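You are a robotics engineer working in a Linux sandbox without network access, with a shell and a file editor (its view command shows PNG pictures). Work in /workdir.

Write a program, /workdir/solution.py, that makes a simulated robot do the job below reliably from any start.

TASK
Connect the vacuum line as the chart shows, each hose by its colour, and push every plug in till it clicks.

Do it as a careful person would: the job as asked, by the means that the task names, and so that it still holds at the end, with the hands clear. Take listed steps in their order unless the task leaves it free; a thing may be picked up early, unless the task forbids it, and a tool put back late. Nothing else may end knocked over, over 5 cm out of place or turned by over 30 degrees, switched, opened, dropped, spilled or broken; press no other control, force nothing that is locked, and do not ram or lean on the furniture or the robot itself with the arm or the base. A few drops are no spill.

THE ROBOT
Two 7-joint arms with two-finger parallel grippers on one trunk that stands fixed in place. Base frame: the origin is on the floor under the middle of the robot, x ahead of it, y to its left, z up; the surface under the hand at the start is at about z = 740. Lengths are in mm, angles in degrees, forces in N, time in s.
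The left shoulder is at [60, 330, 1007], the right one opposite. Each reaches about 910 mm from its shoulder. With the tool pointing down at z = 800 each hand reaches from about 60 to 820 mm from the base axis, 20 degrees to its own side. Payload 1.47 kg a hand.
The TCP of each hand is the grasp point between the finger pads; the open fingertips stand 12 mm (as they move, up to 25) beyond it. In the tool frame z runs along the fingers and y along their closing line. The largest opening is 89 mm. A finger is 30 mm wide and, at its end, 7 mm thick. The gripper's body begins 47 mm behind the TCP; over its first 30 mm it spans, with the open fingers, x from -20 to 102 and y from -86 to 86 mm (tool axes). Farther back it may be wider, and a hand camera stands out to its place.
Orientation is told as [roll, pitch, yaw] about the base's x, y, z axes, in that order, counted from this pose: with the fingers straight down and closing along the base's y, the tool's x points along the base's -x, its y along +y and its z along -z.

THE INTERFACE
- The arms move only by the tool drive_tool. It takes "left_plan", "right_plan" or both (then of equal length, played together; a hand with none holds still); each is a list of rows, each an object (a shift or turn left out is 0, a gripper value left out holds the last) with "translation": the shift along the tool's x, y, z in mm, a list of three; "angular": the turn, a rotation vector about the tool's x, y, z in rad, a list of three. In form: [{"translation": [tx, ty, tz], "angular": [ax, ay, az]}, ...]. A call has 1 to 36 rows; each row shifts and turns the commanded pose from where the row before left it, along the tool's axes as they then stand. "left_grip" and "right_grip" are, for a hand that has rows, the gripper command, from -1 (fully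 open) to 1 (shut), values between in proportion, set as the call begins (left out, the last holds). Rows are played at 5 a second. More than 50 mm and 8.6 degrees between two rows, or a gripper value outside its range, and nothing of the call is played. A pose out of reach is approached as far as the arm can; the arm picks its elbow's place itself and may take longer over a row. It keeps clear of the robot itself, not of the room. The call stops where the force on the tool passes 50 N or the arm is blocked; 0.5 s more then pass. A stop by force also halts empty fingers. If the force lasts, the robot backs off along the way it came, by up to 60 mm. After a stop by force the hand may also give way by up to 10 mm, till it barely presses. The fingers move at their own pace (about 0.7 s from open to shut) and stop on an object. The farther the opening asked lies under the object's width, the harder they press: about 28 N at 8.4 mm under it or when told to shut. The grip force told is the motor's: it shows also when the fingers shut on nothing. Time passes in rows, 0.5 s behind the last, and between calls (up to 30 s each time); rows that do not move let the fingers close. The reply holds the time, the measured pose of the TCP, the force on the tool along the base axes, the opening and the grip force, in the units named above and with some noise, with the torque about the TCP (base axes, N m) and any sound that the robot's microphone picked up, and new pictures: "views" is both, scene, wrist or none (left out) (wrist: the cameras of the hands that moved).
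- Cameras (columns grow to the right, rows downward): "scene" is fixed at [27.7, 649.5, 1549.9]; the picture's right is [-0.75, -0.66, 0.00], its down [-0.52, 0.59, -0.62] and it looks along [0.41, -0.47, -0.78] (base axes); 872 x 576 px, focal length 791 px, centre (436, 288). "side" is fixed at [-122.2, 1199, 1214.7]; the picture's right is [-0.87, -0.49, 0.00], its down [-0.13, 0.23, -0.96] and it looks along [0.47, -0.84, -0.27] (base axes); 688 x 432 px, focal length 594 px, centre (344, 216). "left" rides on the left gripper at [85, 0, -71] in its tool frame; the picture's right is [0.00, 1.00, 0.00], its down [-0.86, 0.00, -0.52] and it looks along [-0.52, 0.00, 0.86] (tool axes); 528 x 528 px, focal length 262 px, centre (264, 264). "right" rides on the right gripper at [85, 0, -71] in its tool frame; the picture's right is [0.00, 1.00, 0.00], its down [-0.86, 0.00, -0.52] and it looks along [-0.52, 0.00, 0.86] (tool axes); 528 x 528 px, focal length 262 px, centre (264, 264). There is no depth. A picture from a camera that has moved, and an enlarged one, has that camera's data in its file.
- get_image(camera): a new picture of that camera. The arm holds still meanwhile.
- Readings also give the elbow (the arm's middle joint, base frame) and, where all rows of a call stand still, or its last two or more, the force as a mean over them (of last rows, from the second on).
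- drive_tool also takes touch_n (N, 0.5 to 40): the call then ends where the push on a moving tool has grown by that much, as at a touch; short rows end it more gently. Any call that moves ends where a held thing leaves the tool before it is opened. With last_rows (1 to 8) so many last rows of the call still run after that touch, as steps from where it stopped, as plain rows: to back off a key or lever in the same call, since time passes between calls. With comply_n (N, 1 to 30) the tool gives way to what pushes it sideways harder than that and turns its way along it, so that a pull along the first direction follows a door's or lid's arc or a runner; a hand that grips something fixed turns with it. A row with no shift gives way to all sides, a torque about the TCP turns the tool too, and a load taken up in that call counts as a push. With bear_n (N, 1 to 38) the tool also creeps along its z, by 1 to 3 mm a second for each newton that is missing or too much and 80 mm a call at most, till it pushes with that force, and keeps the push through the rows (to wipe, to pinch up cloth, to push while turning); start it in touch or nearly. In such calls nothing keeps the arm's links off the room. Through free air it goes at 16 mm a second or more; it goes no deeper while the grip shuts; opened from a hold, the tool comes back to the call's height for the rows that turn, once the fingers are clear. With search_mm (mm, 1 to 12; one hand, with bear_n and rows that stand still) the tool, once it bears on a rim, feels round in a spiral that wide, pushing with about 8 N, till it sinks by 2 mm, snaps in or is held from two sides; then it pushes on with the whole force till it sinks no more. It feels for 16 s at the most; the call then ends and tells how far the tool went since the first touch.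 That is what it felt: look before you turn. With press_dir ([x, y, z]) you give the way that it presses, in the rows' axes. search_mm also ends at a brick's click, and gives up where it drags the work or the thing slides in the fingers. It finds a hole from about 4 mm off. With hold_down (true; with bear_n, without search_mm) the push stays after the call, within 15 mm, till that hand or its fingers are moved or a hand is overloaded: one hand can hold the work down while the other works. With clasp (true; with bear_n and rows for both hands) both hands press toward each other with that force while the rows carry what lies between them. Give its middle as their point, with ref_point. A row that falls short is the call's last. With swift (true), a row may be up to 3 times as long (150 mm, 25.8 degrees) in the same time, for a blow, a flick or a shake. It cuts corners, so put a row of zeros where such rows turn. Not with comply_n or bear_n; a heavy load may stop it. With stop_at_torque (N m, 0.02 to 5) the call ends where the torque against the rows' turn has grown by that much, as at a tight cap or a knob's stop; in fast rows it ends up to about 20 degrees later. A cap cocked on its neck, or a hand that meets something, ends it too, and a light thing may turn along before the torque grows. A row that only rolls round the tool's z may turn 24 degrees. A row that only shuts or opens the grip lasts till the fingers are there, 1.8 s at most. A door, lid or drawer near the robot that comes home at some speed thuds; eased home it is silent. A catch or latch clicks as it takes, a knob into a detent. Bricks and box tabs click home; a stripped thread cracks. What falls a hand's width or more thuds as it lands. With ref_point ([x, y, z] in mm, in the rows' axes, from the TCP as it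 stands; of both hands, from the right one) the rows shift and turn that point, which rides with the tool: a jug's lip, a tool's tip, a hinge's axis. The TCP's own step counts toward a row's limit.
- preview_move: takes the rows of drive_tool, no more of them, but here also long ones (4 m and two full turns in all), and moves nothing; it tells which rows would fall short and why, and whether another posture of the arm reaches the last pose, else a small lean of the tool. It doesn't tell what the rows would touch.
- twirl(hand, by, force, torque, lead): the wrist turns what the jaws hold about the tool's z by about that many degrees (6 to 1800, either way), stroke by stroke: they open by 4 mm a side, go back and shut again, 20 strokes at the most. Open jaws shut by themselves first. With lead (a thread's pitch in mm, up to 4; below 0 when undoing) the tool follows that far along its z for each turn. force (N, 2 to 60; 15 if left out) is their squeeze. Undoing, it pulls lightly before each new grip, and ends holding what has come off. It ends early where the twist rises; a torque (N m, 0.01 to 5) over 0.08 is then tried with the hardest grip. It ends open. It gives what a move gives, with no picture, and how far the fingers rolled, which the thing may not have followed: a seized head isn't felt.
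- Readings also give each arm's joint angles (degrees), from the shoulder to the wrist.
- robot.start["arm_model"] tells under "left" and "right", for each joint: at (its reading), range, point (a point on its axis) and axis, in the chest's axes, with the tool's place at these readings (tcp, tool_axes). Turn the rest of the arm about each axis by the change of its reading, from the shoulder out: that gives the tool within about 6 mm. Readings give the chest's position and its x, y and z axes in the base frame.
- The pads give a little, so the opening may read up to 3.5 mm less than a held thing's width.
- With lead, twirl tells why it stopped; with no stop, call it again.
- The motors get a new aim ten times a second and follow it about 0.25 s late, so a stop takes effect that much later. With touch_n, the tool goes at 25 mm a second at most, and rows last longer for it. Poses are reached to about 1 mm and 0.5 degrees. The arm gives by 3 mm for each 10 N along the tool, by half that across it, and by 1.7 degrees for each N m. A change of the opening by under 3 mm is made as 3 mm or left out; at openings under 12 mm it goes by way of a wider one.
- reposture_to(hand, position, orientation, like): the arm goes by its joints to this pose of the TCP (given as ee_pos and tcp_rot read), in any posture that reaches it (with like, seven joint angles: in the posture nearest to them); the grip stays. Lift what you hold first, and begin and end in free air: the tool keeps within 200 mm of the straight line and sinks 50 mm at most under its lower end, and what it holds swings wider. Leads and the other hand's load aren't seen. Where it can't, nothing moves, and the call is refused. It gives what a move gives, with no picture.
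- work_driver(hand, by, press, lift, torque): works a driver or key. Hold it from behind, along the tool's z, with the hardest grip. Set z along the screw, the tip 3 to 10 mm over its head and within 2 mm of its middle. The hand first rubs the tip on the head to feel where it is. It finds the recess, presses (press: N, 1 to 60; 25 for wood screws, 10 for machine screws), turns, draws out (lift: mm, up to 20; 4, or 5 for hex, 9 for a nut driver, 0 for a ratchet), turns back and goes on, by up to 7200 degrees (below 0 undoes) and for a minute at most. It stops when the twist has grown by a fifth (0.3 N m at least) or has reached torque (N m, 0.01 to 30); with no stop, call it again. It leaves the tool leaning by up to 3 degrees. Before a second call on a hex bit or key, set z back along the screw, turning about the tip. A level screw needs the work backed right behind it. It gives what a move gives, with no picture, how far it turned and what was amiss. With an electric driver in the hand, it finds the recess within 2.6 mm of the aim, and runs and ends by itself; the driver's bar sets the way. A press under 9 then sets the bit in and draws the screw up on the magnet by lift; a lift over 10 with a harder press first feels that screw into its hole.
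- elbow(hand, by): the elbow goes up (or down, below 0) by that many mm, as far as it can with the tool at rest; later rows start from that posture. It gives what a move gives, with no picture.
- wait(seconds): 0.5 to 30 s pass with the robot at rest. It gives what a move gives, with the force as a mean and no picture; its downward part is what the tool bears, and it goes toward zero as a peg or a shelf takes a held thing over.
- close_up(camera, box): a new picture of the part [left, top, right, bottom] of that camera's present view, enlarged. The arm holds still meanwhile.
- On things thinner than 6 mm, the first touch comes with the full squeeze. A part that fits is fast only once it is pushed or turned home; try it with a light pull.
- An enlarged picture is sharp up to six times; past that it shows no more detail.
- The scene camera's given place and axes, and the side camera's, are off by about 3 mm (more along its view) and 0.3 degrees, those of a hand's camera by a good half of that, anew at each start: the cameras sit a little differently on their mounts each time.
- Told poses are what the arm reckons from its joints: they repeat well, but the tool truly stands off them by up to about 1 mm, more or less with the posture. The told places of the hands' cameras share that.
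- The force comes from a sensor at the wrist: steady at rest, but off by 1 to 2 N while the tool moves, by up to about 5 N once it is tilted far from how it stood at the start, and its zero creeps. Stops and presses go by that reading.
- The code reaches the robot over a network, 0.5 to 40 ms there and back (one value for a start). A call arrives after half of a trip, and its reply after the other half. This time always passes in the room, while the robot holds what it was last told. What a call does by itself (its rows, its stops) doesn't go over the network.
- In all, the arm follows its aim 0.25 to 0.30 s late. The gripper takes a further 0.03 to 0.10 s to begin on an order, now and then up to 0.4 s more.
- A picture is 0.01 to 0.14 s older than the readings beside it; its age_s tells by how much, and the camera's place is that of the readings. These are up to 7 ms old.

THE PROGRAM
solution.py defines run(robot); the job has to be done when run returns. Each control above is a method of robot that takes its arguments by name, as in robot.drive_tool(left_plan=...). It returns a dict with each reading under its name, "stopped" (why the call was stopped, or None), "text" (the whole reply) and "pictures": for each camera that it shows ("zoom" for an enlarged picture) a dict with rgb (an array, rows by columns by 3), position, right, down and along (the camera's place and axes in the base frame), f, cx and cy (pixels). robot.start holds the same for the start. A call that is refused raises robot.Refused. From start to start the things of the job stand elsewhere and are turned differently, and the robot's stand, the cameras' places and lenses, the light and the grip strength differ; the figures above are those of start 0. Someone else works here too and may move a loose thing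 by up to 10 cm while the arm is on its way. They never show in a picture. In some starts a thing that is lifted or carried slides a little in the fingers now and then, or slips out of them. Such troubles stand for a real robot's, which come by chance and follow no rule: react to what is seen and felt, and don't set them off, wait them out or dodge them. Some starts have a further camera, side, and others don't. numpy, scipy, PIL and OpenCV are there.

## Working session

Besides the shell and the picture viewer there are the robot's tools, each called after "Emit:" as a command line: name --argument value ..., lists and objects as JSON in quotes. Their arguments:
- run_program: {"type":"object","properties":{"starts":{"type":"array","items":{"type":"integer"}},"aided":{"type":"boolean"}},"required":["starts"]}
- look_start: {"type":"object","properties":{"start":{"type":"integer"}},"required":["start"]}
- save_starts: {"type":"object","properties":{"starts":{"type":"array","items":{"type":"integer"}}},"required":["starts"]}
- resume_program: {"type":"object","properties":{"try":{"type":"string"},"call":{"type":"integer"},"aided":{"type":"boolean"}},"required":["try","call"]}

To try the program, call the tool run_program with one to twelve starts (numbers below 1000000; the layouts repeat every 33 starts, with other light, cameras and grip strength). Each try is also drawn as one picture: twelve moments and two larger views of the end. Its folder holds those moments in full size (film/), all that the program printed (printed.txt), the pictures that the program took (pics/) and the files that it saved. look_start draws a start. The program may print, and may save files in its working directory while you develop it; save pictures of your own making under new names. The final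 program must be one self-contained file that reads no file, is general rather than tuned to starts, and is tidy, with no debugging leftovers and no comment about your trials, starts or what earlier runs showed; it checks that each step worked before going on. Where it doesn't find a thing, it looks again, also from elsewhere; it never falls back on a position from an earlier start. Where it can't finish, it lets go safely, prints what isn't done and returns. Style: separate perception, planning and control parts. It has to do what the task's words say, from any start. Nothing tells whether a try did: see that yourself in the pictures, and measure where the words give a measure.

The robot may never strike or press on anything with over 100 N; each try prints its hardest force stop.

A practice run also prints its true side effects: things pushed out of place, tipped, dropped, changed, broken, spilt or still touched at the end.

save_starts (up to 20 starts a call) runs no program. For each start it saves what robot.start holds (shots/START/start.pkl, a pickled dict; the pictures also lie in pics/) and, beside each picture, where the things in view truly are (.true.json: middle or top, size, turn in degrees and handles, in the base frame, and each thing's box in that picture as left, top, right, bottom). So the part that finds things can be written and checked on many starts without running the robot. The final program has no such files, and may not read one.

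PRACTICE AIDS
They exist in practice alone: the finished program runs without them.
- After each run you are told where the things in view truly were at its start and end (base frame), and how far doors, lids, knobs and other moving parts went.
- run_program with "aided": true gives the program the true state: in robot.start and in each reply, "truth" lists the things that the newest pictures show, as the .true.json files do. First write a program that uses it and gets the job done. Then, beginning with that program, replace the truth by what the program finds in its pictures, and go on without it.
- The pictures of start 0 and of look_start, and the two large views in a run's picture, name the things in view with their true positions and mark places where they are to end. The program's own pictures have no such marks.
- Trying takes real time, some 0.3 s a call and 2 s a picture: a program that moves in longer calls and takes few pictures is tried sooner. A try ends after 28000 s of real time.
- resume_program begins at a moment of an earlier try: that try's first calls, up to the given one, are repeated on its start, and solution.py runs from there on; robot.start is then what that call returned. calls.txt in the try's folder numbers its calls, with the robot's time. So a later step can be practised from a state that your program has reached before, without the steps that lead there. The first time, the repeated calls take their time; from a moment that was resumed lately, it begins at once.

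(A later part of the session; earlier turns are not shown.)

Emit:
run_program --starts '[644665,250093,538608,548406,223468,442583,901650,618796,9304,296528,861462,73348]'

```text
start 644665: the program ran to its end; ended at 870 s after 570 calls; force stops 0; side effects: none; picture: runs/025_start644665/film.png
truly, at the start (base frame, mm): black hose middle [347.0, 337.0, 744.0]; black hose plug middle [478.0, 358.0, 748.0], turned -107.0 degrees; black hose plug middle [445.0, 247.0, 748.0], turned -107.0 degrees; white hose middle [344.0, 259.0, 746.0]; white hose plug middle [468.0, 307.0, 748.0], turned -95.0 degrees; white hose plug middle [458.0, 192.0, 748.0], turned -95.0 degrees; red hose middle [358.0, 7.0, 746.0]; red hose plug middle [488.0, 26.0, 748.0], turned -107.0 degrees; red hose plug middle [458.0, -73.0, 748.0], turned -102.0 degrees; green hose middle [361.0, 35.0, 744.0]; green hose plug middle [470.0, 94.0, 748.0], turned -93.0 degrees; green hose plug middle [490.0, -23.0, 748.0], turned -93.0 degrees; blue hose middle [375.0, -212.0, 744.0]; blue hose plug middle [493.0, -152.0, 748.0], turned -89.0 degrees; blue hose plug middle [495.0, -268.0, 748.0], turned -89.0 degrees
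truly, at the end (base frame, mm): black hose middle [381.0, 402.0, 760.0]; black hose plug middle [492.0, 469.0, 780.0], turned -85.0 degrees; black hose plug middle [503.0, 358.0, 780.0], turned -84.0 degrees; white hose middle [408.0, 196.0, 760.0]; white hose plug middle [507.0, 312.0, 779.0], turned -84.0 degrees; white hose plug middle [526.0, 100.0, 780.0], turned -85.0 degrees; red hose middle [415.0, 105.0, 761.0]; red hose plug middle [515.0, 210.0, 779.0], turned -85.0 degrees; red hose plug middle [535.0, 8.0, 780.0], turned -85.0 degrees; green hose middle [428.0, -54.0, 765.0]; green hose plug middle [531.0, 54.0, 780.0], turned -84.0 degrees; green hose plug middle [549.0, -148.0, 779.0], turned -86.0 degrees; blue hose middle [444.0, -167.0, 770.0]; blue hose plug middle [539.0, -38.0, 780.0], turned -84.0 degrees; blue hose plug middle [561.0, -277.0, 780.0], turned -85.0 degrees

start 250093: the program ran to its end; ended at 548 s after 346 calls; force stops 0; side effects: none; picture: runs/025_start250093/film.png
truly, at the start (base frame, mm): black hose middle [301.0, 301.0, 745.0]; black hose plug middle [381.0, 407.0, 750.0], turned -63.0 degrees; black hose plug middle [434.0, 304.0, 750.0], turned -63.0 degrees; white hose middle [373.0, 59.0, 745.0]; white hose plug middle [483.0, 129.0, 750.0], turned -81.0 degrees; white hose plug middle [501.0, 14.0, 750.0], turned -81.0 degrees; red hose middle [439.0, -146.0, 745.0]; red hose plug middle [520.0, -41.0, 750.0], turned -64.0 degrees; red hose plug middle [572.0, -144.0, 750.0], turned -63.0 degrees; green hose middle [334.0, -97.0, 747.0]; green hose plug middle [425.0, -5.0, 750.0], turned -75.0 degrees; green hose plug middle [474.0, -129.0, 750.0], turned -82.0 degrees; blue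 hose middle [432.0, -317.0, 745.0]; blue hose plug middle [561.0, -289.0, 750.0], turned -104.0 degrees; blue hose plug middle [534.0, -402.0, 750.0], turned -104.0 degrees
truly, at the end (base frame, mm): black hose middle [423.0, 328.0, 762.0]; black hose plug middle [533.0, 396.0, 781.0], turned -83.0 degrees; black hose plug middle [546.0, 285.0, 781.0], turned -83.0 degrees; white hose middle [455.0, 125.0, 762.0]; white hose plug middle [552.0, 239.0, 781.0], turned -83.0 degrees; white hose plug middle [577.0, 28.0, 781.0], turned -83.0 degrees; red hose middle [465.0, 24.0, 765.0]; red hose plug middle [564.0, 138.0, 781.0], turned -83.0 degrees; red hose plug middle [588.0, -63.0, 781.0], turned -84.0 degrees; green hose middle [484.0, -132.0, 761.0]; green hose plug middle [582.0, -18.0, 781.0], turned -83.0 degrees; green hose plug middle [606.0, -219.0, 781.0], turned -83.0 degrees; blue hose middle [502.0, -241.0, 767.0]; blue hose plug middle [593.0, -109.0, 781.0], turned -83.0 degrees; blue hose plug middle [622.0, -348.0, 781.0], turned -84.0 degrees

start 538608: the program ran to its end; ended at 586 s after 350 calls; force stops 0; side effects: none; picture: runs/025_start538608/film.png
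truly, at the start (base frame, mm): black hose middle [426.0, 201.0, 744.0]; black hose plug middle [491.0, 316.0, 749.0], turned -55.0 degrees; black hose plug middle [557.0, 221.0, 749.0], turned -55.0 degrees; white hose middle [480.0, 60.0, 746.0]; white hose plug middle [578.0, 147.0, 749.0], turned -74.0 degrees; white hose plug middle [612.0, 36.0, 749.0], turned -75.0 degrees; red hose middle [484.0, -6.0, 744.0]; red hose plug middle [569.0, 96.0, 749.0], turned -64.0 degrees; red hose plug middle [616.0, -11.0, 749.0], turned -66.0 degrees; green hose middle [523.0, -130.0, 744.0]; green hose plug middle [626.0, -53.0, 749.0], turned -79.0 degrees; green hose plug middle [650.0, -144.0, 749.0], turned -70.0 degrees; blue hose middle [558.0, -277.0, 744.0]; blue hose plug middle [666.0, -227.0, 749.0], turned -96.0 degrees; blue hose plug middle [688.0, -325.0, 749.0], turned -89.0 degrees
truly, at the end (base frame, mm): black hose middle [481.0, 356.0, 762.0]; black hose plug middle [582.0, 437.0, 780.0], turned -76.0 degrees; black hose plug middle [608.0, 329.0, 780.0], turned -76.0 degrees; white hose middle [537.0, 155.0, 765.0]; white hose plug middle [619.0, 284.0, 780.0], turned -76.0 degrees; white hose plug middle [670.0, 77.0, 780.0], turned -77.0 degrees; red hose middle [560.0, 59.0, 763.0]; red hose plug middle [643.0, 185.0, 780.0], turned -76.0 degrees; red hose plug middle [692.0, -12.0, 780.0], turned -76.0 degrees; green hose middle [597.0, -92.0, 760.0]; green hose plug middle [681.0, 32.0, 780.0], turned -76.0 degrees; green hose plug middle [729.0, -165.0, 780.0], turned -76.0 degrees; blue hose middle [628.0, -199.0, 766.0]; blue hose plug middle [703.0, -57.0, 780.0], turned -76.0 degrees; blue hose plug middle [760.0, -291.0, 780.0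], turned -77.0 degrees

start 548406: the program ran to its end; ended at 569 s after 345 calls; force stops 0; side effects: none; picture: runs/025_start548406/film.png
truly, at the start (base frame, mm): black hose middle [250.0, 409.0, 736.0]; black hose plug middle [375.0, 453.0, 741.0], turned -97.0 degrees; black hose plug middle [361.0, 337.0, 741.0], turned -97.0 degrees; white hose middle [353.0, 84.0, 741.0]; white hose plug middle [441.0, 175.0, 741.0], turned -76.0 degrees; white hose plug middle [492.0, 60.0, 741.0], turned -76.0 degrees; red hose middle [344.0, 88.0, 736.0]; red hose plug middle [481.0, 133.0, 741.0], turned -92.0 degrees; red hose plug middle [444.0, 16.0, 741.0], turned -95.0 degrees; green hose middle [341.0, -98.0, 736.0]; green hose plug middle [463.0, -45.0, 741.0], turned -93.0 degrees; green hose plug middle [457.0, -161.0, 741.0], turned -93.0 degrees; blue hose middle [255.0, -278.0, 735.0]; blue hose plug middle [367.0, -207.0, 741.0], turned -84.0 degrees; blue hose plug middle [380.0, -322.0, 741.0], turned -84.0 degrees
truly, at the end (base frame, mm): black hose middle [368.0, 363.0, 753.0]; black hose plug middle [479.0, 432.0, 772.0], turned -84.0 degrees; black hose plug middle [491.0, 321.0, 772.0], turned -84.0 degrees; white hose middle [398.0, 157.0, 756.0]; white hose plug middle [496.0, 275.0, 772.0], turned -83.0 degrees; white hose plug middle [519.0, 63.0, 772.0], turned -84.0 degrees; red hose middle [408.0, 61.0, 754.0]; red hose plug middle [507.0, 173.0, 772.0], turned -84.0 degrees; red hose plug middle [529.0, -28.0, 772.0], turned -84.0 degrees; green hose middle [425.0, -96.0, 753.0]; green hose plug middle [524.0, 17.0, 772.0], turned -84.0 degrees; green hose plug middle [546.0, -184.0, 772.0], turned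 -84.0 degrees; blue hose middle [442.0, -205.0, 754.0]; blue hose plug middle [534.0, -74.0, 772.0], turned -84.0 degrees; blue hose plug middle [560.0, -314.0, 772.0], turned -84.0 degrees

start 223468: the program ran to its end; ended at 549 s after 347 calls; force stops 0; side effects: none; picture: runs/025_start223468/film.png
truly, at the start (base frame, mm): black hose middle [350.0, 193.0, 739.0]; black hose plug middle [453.0, 275.0, 743.0], turned -77.0 degrees; black hose plug middle [479.0, 162.0, 743.0], turned -77.0 degrees; white hose middle [362.0, 44.0, 739.0]; white hose plug middle [480.0, 104.0, 743.0], turned -89.0 degrees; white hose plug middle [483.0, -12.0, 743.0], turned -89.0 degrees; red hose middle [275.0, -177.0, 741.0]; red hose plug middle [404.0, -152.0, 743.0], turned -105.0 degrees; red hose plug middle [374.0, -269.0, 744.0], turned -109.0 degrees; green hose middle [347.0, -270.0, 739.0]; green hose plug middle [469.0, -218.0, 743.0], turned -93.0 degrees; green hose plug middle [463.0, -334.0, 743.0], turned -93.0 degrees; blue hose middle [332.0, -417.0, 739.0]; blue hose plug middle [460.0, -380.0, 743.0], turned -100.0 degrees; blue hose plug middle [440.0, -494.0, 743.0], turned -100.0 degrees
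truly, at the end (base frame, mm): black hose middle [416.0, 188.0, 755.0]; black hose plug middle [536.0, 238.0, 775.0], turned -93.0 degrees; black hose plug middle [530.0, 126.0, 774.0], turned -93.0 degrees; white hose middle [413.0, -21.0, 755.0]; white hose plug middle [528.0, 80.0, 775.0], turned -92.0 degrees; white hose plug middle [518.0, -132.0, 775.0], turned -93.0 degrees; red hose middle [407.0, -117.0, 759.0]; red hose plug middle [523.0, -22.0, 775.0], turned -93.0 degrees; red hose plug middle [513.0, -224.0, 774.0], turned -93.0 degrees; green hose middle [400.0, -274.0, 755.0]; green hose plug middle [515.0, -178.0, 775.0], turned -93.0 degrees; green hose plug middle [505.0, -381.0, 775.0], turned -93.0 degrees; blue hose middle [399.0, -385.0, 760.0]; blue hose plug middle [511.0, -270.0, 775.0], turned -92.0 degrees; blue hose plug middle [499.0, -511.0, 775.0], turned -93.0 degrees

start 442583: the program ran to its end; ended at 596 s after 358 calls; force stops 0; side effects: none; picture: runs/025_start442583/film.png
truly, at the start (base frame, mm): black hose middle [408.0, 275.0, 744.0]; black hose plug middle [529.0, 330.0, 748.0], turned -91.0 degrees; black hose plug middle [526.0, 214.0, 748.0], turned -91.0 degrees; white hose middle [428.0, 93.0, 744.0]; white hose plug middle [549.0, 148.0, 748.0], turned -91.0 degrees; white hose plug middle [546.0, 32.0, 748.0], turned -91.0 degrees; red hose middle [497.0, -129.0, 744.0]; red hose plug middle [630.0, -121.0, 748.0], turned -113.0 degrees; red hose plug middle [585.0, -228.0, 748.0], turned -113.0 degrees; green hose middle [449.0, -275.0, 744.0]; green hose plug middle [537.0, -178.0, 748.0], turned -68.0 degrees; green hose plug middle [582.0, -280.0, 748.0], turned -68.0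 degrees; blue hose middle [408.0, -293.0, 746.0]; blue hose plug middle [530.0, -255.0, 748.0], turned -98.0 degrees; blue hose plug middle [524.0, -334.0, 748.0], turned -82.0 degrees
truly, at the end (base frame, mm): black hose middle [545.0, 253.0, 760.0]; black hose plug middle [661.0, 311.0, 779.0], turned -89.0 degrees; black hose plug middle [664.0, 199.0, 779.0], turned -89.0 degrees; white hose middle [559.0, 44.0, 760.0]; white hose plug middle [665.0, 153.0, 779.0], turned -88.0 degrees; white hose plug middle [671.0, -60.0, 779.0], turned -89.0 degrees; red hose middle [560.0, -53.0, 761.0]; red hose plug middle [668.0, 51.0, 779.0], turned -88.0 degrees; red hose plug middle [673.0, -152.0, 779.0], turned -89.0 degrees; green hose middle [564.0, -210.0, 762.0]; green hose plug middle [672.0, -106.0, 779.0], turned -88.0 degrees; green hose plug middle [677.0, -309.0, 779.0], turned -89.0 degrees; blue hose middle [572.0, -321.0, 766.0]; blue hose plug middle [675.0, -198.0, 779.0], turned -88.0 degrees; blue hose plug middle [681.0, -439.0, 779.0], turned -89.0 degrees

start 901650: the program ran to its end; ended at 522 s after 337 calls; force stops 0; side effects: none; picture: runs/025_start901650/film.png
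truly, at the start (base frame, mm): black hose middle [437.0, 263.0, 736.0]; black hose plug middle [546.0, 339.0, 741.0], turned -81.0 degrees; black hose plug middle [564.0, 225.0, 741.0], turned -81.0 degrees; white hose middle [530.0, -37.0, 739.0]; white hose plug middle [608.0, 68.0, 741.0], turned -64.0 degrees; white hose plug middle [669.0, -43.0, 741.0], turned -70.0 degrees; red hose middle [512.0, -48.0, 737.0]; red hose plug middle [635.0, 1.0, 741.0], turned -92.0 degrees; red hose plug middle [626.0, -110.0, 741.0], turned -92.0 degrees; green hose middle [549.0, -222.0, 737.0]; green hose plug middle [666.0, -160.0, 741.0], turned -88.0 degrees; green hose plug middle [670.0, -276.0, 741.0], turned -88.0 degrees; blue hose middle [621.0, -451.0, 737.0]; blue hose plug middle [732.0, -379.0, 741.0], turned -83.0 degrees; blue hose plug middle [747.0, -494.0, 741.0], turned -83.0 degrees
truly, at the end (base frame, mm): black hose middle [613.0, 270.0, 754.0]; black hose plug middle [727.0, 332.0, 773.0], turned -87.0 degrees; black hose plug middle [733.0, 220.0, 773.0], turned -87.0 degrees; white hose middle [630.0, 62.0, 756.0]; white hose plug middle [735.0, 174.0, 772.0], turned -87.0 degrees; white hose plug middle [745.0, -39.0, 772.0], turned -88.0 degrees; red hose middle [634.0, -34.0, 755.0]; red hose plug middle [740.0, 72.0, 772.0], turned -87.0 degrees; red hose plug middle [750.0, -131.0, 773.0], turned -87.0 degrees; green hose middle [642.0, -192.0, 753.0]; green hose plug middle [747.0, -85.0, 772.0], turned -87.0 degrees; green hose plug middle [757.0, -287.0, 773.0], turned -87.0 degrees; blue hose middle [652.0, -302.0, 758.0]; blue hose plug middle [752.0, -177.0, 773.0], turned -87.0 degrees; blue hose plug middle [764.0, -417.0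, 773.0], turned -87.0 degrees

start 618796: the program ran to its end; ended at 584 s after 360 calls; force stops 0; side effects: none; picture: runs/025_start618796/film.png
truly, at the start (base frame, mm): black hose middle [361.0, 300.0, 753.0]; black hose plug middle [477.0, 241.0, 756.0], turned -142.0 degrees; black hose plug middle [402.0, 180.0, 757.0], turned -134.0 degrees; white hose middle [391.0, 140.0, 752.0]; white hose plug middle [512.0, 194.0, 756.0], turned -93.0 degrees; white hose plug middle [508.0, 77.0, 756.0], turned -93.0 degrees; red hose middle [371.0, -19.0, 754.0]; red hose plug middle [495.0, 24.0, 756.0], turned -98.0 degrees; red hose plug middle [483.0, -90.0, 756.0], turned -97.0 degrees; green hose middle [368.0, -62.0, 752.0]; green hose plug middle [496.0, -25.0, 756.0], turned -99.0 degrees; green hose plug middle [476.0, -139.0, 756.0], turned -100.0 degrees; blue hose middle [340.0, -208.0, 752.0]; blue hose plug middle [469.0, -237.0, 756.0], turned -129.0 degrees; blue hose plug middle [397.0, -328.0, 756.0], turned -129.0 degrees
truly, at the end (base frame, mm): black hose middle [479.0, 299.0, 770.0]; black hose plug middle [604.0, 335.0, 788.0], turned -99.0 degrees; black hose plug middle [587.0, 224.0, 788.0], turned -100.0 degrees; white hose middle [455.0, 90.0, 772.0]; white hose plug middle [580.0, 178.0, 788.0], turned -98.0 degrees; white hose plug middle [548.0, -32.0, 788.0], turned -99.0 degrees; red hose middle [439.0, -6.0, 770.0]; red hose plug middle [565.0, 78.0, 788.0], turned -98.0 degrees; red hose plug middle [534.0, -123.0, 788.0], turned -99.0 degrees; green hose middle [416.0, -161.0, 768.0]; green hose plug middle [541.0, -77.0, 788.0], turned -99.0 degrees; green hose plug middle [510.0,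 -278.0, 788.0], turned -99.0 degrees; blue hose middle [405.0, -272.0, 769.0]; blue hose plug middle [527.0, -168.0, 788.0], turned -98.0 degrees; blue hose plug middle [490.0, -406.0, 788.0], turned -99.0 degrees

start 9304: the program ran to its end; ended at 604 s after 387 calls; force stops 0; side effects: none; picture: runs/025_start9304/film.png
truly, at the start (base frame, mm): black hose middle [522.0, 258.0, 742.0]; black hose plug middle [596.0, 369.0, 746.0], turned -60.0 degrees; black hose plug middle [654.0, 269.0, 746.0], turned -60.0 degrees; white hose middle [394.0, 81.0, 741.0]; white hose plug middle [524.0, 105.0, 746.0], turned -105.0 degrees; white hose plug middle [493.0, -8.0, 746.0], turned -105.0 degrees; red hose middle [518.0, 24.0, 742.0]; red hose plug middle [631.0, 92.0, 746.0], turned -85.0 degrees; red hose plug middle [641.0, -23.0, 746.0], turned -85.0 degrees; green hose middle [476.0, -116.0, 742.0]; green hose plug middle [608.0, -127.0, 746.0], turned -120.0 degrees; green hose plug middle [549.0, -227.0, 746.0], turned -120.0 degrees; blue hose middle [539.0, -362.0, 742.0]; blue hose plug middle [666.0, -325.0, 746.0], turned -100.0 degrees; blue hose plug middle [646.0, -440.0, 746.0], turned -100.0 degrees
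truly, at the end (base frame, mm): black hose middle [559.0, 308.0, 759.0]; black hose plug middle [674.0, 369.0, 778.0], turned -88.0 degrees; black hose plug middle [678.0, 257.0, 778.0], turned -88.0 degrees; white hose middle [574.0, 100.0, 761.0]; white hose plug middle [680.0, 211.0, 778.0], turned -87.0 degrees; white hose plug middle [689.0, -2.0, 778.0], turned -88.0 degrees; red hose middle [578.0, 3.0, 759.0]; red hose plug middle [684.0, 109.0, 778.0], turned -87.0 degrees; red hose plug middle [693.0, -94.0, 778.0], turned -88.0 degrees; green hose middle [584.0, -154.0, 757.0]; green hose plug middle [690.0, -48.0, 777.0], turned -87.0 degrees; green hose plug middle [699.0, -251.0, 778.0], turned -88.0 degrees; blue hose middle [593.0, -264.0, 763.0]; blue hose plug middle [694.0, -140.0, 778.0], turned -87.0 degrees; blue hose plug middle [704.0, -380.0, 778.0], turned -88.0 degrees

start 296528: the program ran to its end; ended at 558 s after 342 calls; force stops 0; side effects: none; picture: runs/025_start296528/film.png
truly, at the start (base frame, mm): black hose middle [280.0, 135.0, 745.0]; black hose plug middle [359.0, 241.0, 749.0], turned -63.0 degrees; black hose plug middle [412.0, 138.0, 749.0], turned -63.0 degrees; white hose middle [368.0, -46.0, 745.0]; white hose plug middle [419.0, 77.0, 749.0], turned -48.0 degrees; white hose plug middle [494.0, -9.0, 749.0], turned -49.0 degrees; red hose middle [415.0, -31.0, 747.0]; red hose plug middle [525.0, 41.0, 749.0], turned -81.0 degrees; red hose plug middle [541.0, -64.0, 749.0], turned -80.0 degrees; green hose middle [413.0, -185.0, 745.0]; green hose plug middle [528.0, -118.0, 749.0], turned -86.0 degrees; green hose plug middle [536.0, -234.0, 749.0], turned -86.0 degrees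; blue hose middle [386.0, -364.0, 745.0]; blue hose plug middle [494.0, -287.0, 749.0], turned -81.0 degrees; blue hose plug middle [513.0, -401.0, 749.0], turned -81.0 degrees
truly, at the end (base frame, mm): black hose middle [406.0, 304.0, 762.0]; black hose plug middle [513.0, 377.0, 781.0], turned -81.0 degrees; black hose plug middle [531.0, 266.0, 781.0], turned -81.0 degrees; white hose middle [447.0, 98.0, 761.0]; white hose plug middle [538.0, 221.0, 781.0], turned -80.0 degrees; white hose plug middle [572.0, 11.0, 781.0], turned -81.0 degrees; red hose middle [461.0, 2.0, 763.0]; red hose plug middle [554.0, 120.0, 781.0], turned -80.0 degrees; red hose plug middle [587.0, -80.0, 781.0], turned -81.0 degrees; green hose middle [486.0, -152.0, 764.0]; green hose plug middle [580.0, -35.0, 781.0], turned -81.0 degrees; green hose plug middle [612.0, -235.0, 781.0], turned -81.0 degrees; blue hose middle [509.0, -261.0, 766.0]; blue hose plug middle [594.0, -126.0, 781.0], turned -81.0 degrees; blue hose plug middle [633.0, -363.0, 781.0], turned -81.0 degrees

start 861462: the program ran to its end; ended at 562 s after 344 calls; force stops 0; side effects: none; picture: runs/025_start861462/film.png
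truly, at the start (base frame, mm): black hose middle [452.0, 223.0, 740.0]; black hose plug middle [523.0, 340.0, 743.0], turned -56.0 degrees; black hose plug middle [579.0, 239.0, 744.0], turned -54.0 degrees; white hose middle [514.0, 128.0, 741.0]; white hose plug middle [637.0, 176.0, 743.0], turned -95.0 degrees; white hose plug middle [629.0, 61.0, 743.0], turned -94.0 degrees; red hose middle [530.0, -54.0, 738.0]; red hose plug middle [649.0, 5.0, 743.0], turned -89.0 degrees; red hose plug middle [650.0, -111.0, 743.0], turned -89.0 degrees; green hose middle [541.0, -201.0, 741.0]; green hose plug middle [585.0, -73.0, 743.0], turned -42.0 degrees; green hose plug middle [667.0, -162.0, 743.0], turned -48.0 degrees; blue hose middle [500.0, -298.0, 737.0]; blue hose plug middle [592.0, -201.0, 743.0], turned -69.0 degrees; blue hose plug middle [632.0, -315.0, 743.0], turned -71.0 degrees
truly, at the end (base frame, mm): black hose middle [577.0, 237.0, 757.0]; black hose plug middle [665.0, 345.0, 774.0], turned -77.0 degrees; black hose plug middle [690.0, 236.0, 774.0], turned -77.0 degrees; white hose middle [617.0, 82.0, 760.0]; white hose plug middle [700.0, 191.0, 774.0], turned -78.0 degrees; white hose plug middle [748.0, -17.0, 774.0], turned -77.0 degrees; red hose middle [637.0, -32.0, 759.0]; red hose plug middle [723.0, 92.0, 774.0], turned -77.0 degrees; red hose plug middle [768.0, -106.0, 774.0], turned -78.0 degrees; green hose middle [672.0, -185.0, 757.0]; green hose plug middle [758.0, -62.0, 774.0], turned -76.0 degrees; green hose plug middle [803.0, -259.0, 774.0], turned -78.0 degrees; blue hose middle [702.0, -292.0, 759.0]; blue hose plug middle [779.0, -151.0, 774.0], turned -77.0 degrees; blue hose plug middle [832.0, -386.0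, 774.0], turned -77.0 degrees

start 73348: the program ran to its end; ended at 743 s after 452 calls; force stops 0; side effects: none; picture: runs/025_start73348/film.png
truly, at the start (base frame, mm): black hose middle [248.0, 244.0, 752.0]; black hose plug middle [333.0, 340.0, 755.0], turned -69.0 degrees; black hose plug middle [383.0, 239.0, 756.0], turned -69.0 degrees; white hose middle [357.0, 213.0, 751.0]; white hose plug middle [479.0, 266.0, 755.0], turned -92.0 degrees; white hose plug middle [474.0, 150.0, 755.0], turned -92.0 degrees; red hose middle [379.0, -122.0, 752.0]; red hose plug middle [395.0, 1.0, 755.0], turned -37.0 degrees; red hose plug middle [491.0, -45.0, 756.0], turned -31.0 degrees; green hose middle [386.0, -129.0, 755.0]; green hose plug middle [517.0, -136.0, 755.0], turned -119.0 degrees; green hose plug middle [465.0, -238.0, 755.0], turned -120.0 degrees; blue hose middle [432.0, -235.0, 755.0]; blue hose plug middle [558.0, -192.0, 755.0], turned -97.0 degrees; blue hose plug middle [543.0, -306.0, 755.0], turned -96.0 degrees
truly, at the end (base frame, mm): black hose middle [393.0, 295.0, 768.0]; black hose plug middle [503.0, 365.0, 786.0], turned -83.0 degrees; black hose plug middle [517.0, 254.0, 787.0], turned -83.0 degrees; white hose middle [427.0, 89.0, 771.0]; white hose plug middle [523.0, 208.0, 787.0], turned -82.0 degrees; white hose plug middle [550.0, -3.0, 786.0], turned -83.0 degrees; red hose middle [439.0, -8.0, 767.0]; red hose plug middle [536.0, 107.0, 786.0], turned -82.0 degrees; red hose plug middle [561.0, -94.0, 787.0], turned -83.0 degrees; green hose middle [458.0, -164.0, 769.0]; green hose plug middle [555.0, -49.0, 786.0], turned -83.0 degrees; green hose plug middle [581.0, -250.0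, 786.0], turned -83.0 degrees; blue hose middle [477.0, -273.0, 773.0]; blue hose plug middle [567.0, -140.0, 787.0], turned -82.0 degrees; blue hose plug middle [597.0, -379.0, 787.0], turned -84.0 degrees
```

```bash
cd /workdir; ls runs/025_start644665 | head; wc -c runs/025_*/printed.txt; head -c 1500 runs/025_start644665/calls.txt; echo; grep -c -i "thud\|heard" runs/025_*/calls.txt
```

```text
calls.txt
film
film.png
pics
printed.txt
solution.py
0 runs/025_start223468/printed.txt
0 runs/025_start250093/printed.txt
0 runs/025_start296528/printed.txt
0 runs/025_start442583/printed.txt
0 runs/025_start538608/printed.txt
0 runs/025_start548406/printed.txt
0 runs/025_start618796/printed.txt
0 runs/025_start644665/printed.txt
0 runs/025_start73348/printed.txt
0 runs/025_start861462/printed.txt
0 runs/025_start901650/printed.txt
0 runs/025_start9304/printed.txt
0 total
1 0.1 s get_image
2 0.1 s get_image
3 1.4 s reposture_to
4 2.9 s reposture_to
5 2.9 s get_image
6 2.9 s close_up
7 2.9 s close_up
8 2.9 s get_image
9 3.0 s close_up
10 3.0 s close_up
11 4.4 s reposture_to
12 5.9 s reposture_to
13 5.9 s get_image
14 5.9 s close_up
15 7.8 s reposture_to
16 8.7 s reposture_to
17 8.7 s get_image
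18 8.8 s get_image
19 11.1 s reposture_to
20 12.4 s drive_tool
21 16.8 s drive_tool
22 20.2 s drive_tool
23 24.8 s drive_tool
24 25.9 s drive_tool
25 27.3 s drive_tool
26 29.3 s reposture_to
27 29.3 s get_image
28 29.4 s get_image
29 40.1 s reposture_to
30 40.1 s close_up
31 41.8 s drive_tool
32 46.5 s drive_tool
33 48.6 s drive_tool
34 49.5 s drive_tool
35 49.5 s close_up
36 52.0 s drive_tool
37 54.8 s drive_tool
38 59.5 s drive_tool
39 61.5 s drive_tool
40 61.5 s close_up
41 64.0 s drive_tool
42 66.2 s drive_tool
43 67.2 s drive_tool
44 68.2 s drive_tool
45 69.1 s drive_tool
46 70.1 s drive_tool
47 71.0 s drive_tool
48 71.8 s drive_tool
49 72.5 s drive_tool
50 73.3 s drive_tool
51 74.2 s drive_tool
52 75.6 s drive_tool
53 76.5 s drive_tool
54 79.9 s drive_tool
55 81.2 s drive_tool
56 82.4 s drive_tool
57 89.6 s reposture_to
58 89.6 s get_image
59 89.7 s get_image
60 99.8 s reposture_to
61 99.8 s close_up
62 101.4 s drive_tool
63 106.2 s drive_tool
64 108.2 s drive_tool
65 109.1 s drive_tool
66 109.1 s close_up
67 111.3 s drive_tool
68 114.0 s drive_tool
69 116.4 s drive_tool
70 118.4 s drive_tool
71 118.4 s close_up
72 120.9 s drive_tool
73 123.4 s driv
runs/025_start223468/calls.txt:0
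runs/025_start250093/calls.txt:0
runs/025_start296528/calls.txt:0
runs/025_start442583/calls.txt:0
runs/025_start538608/calls.txt:0
runs/025_start548406/calls.txt:0
runs/025_start618796/calls.txt:0
runs/025_start644665/calls.txt:0
runs/025_start73348/calls.txt:0
runs/025_start861462/calls.txt:0
runs/025_start901650/calls.txt:0
runs/025_start9304/calls.txt:0
```

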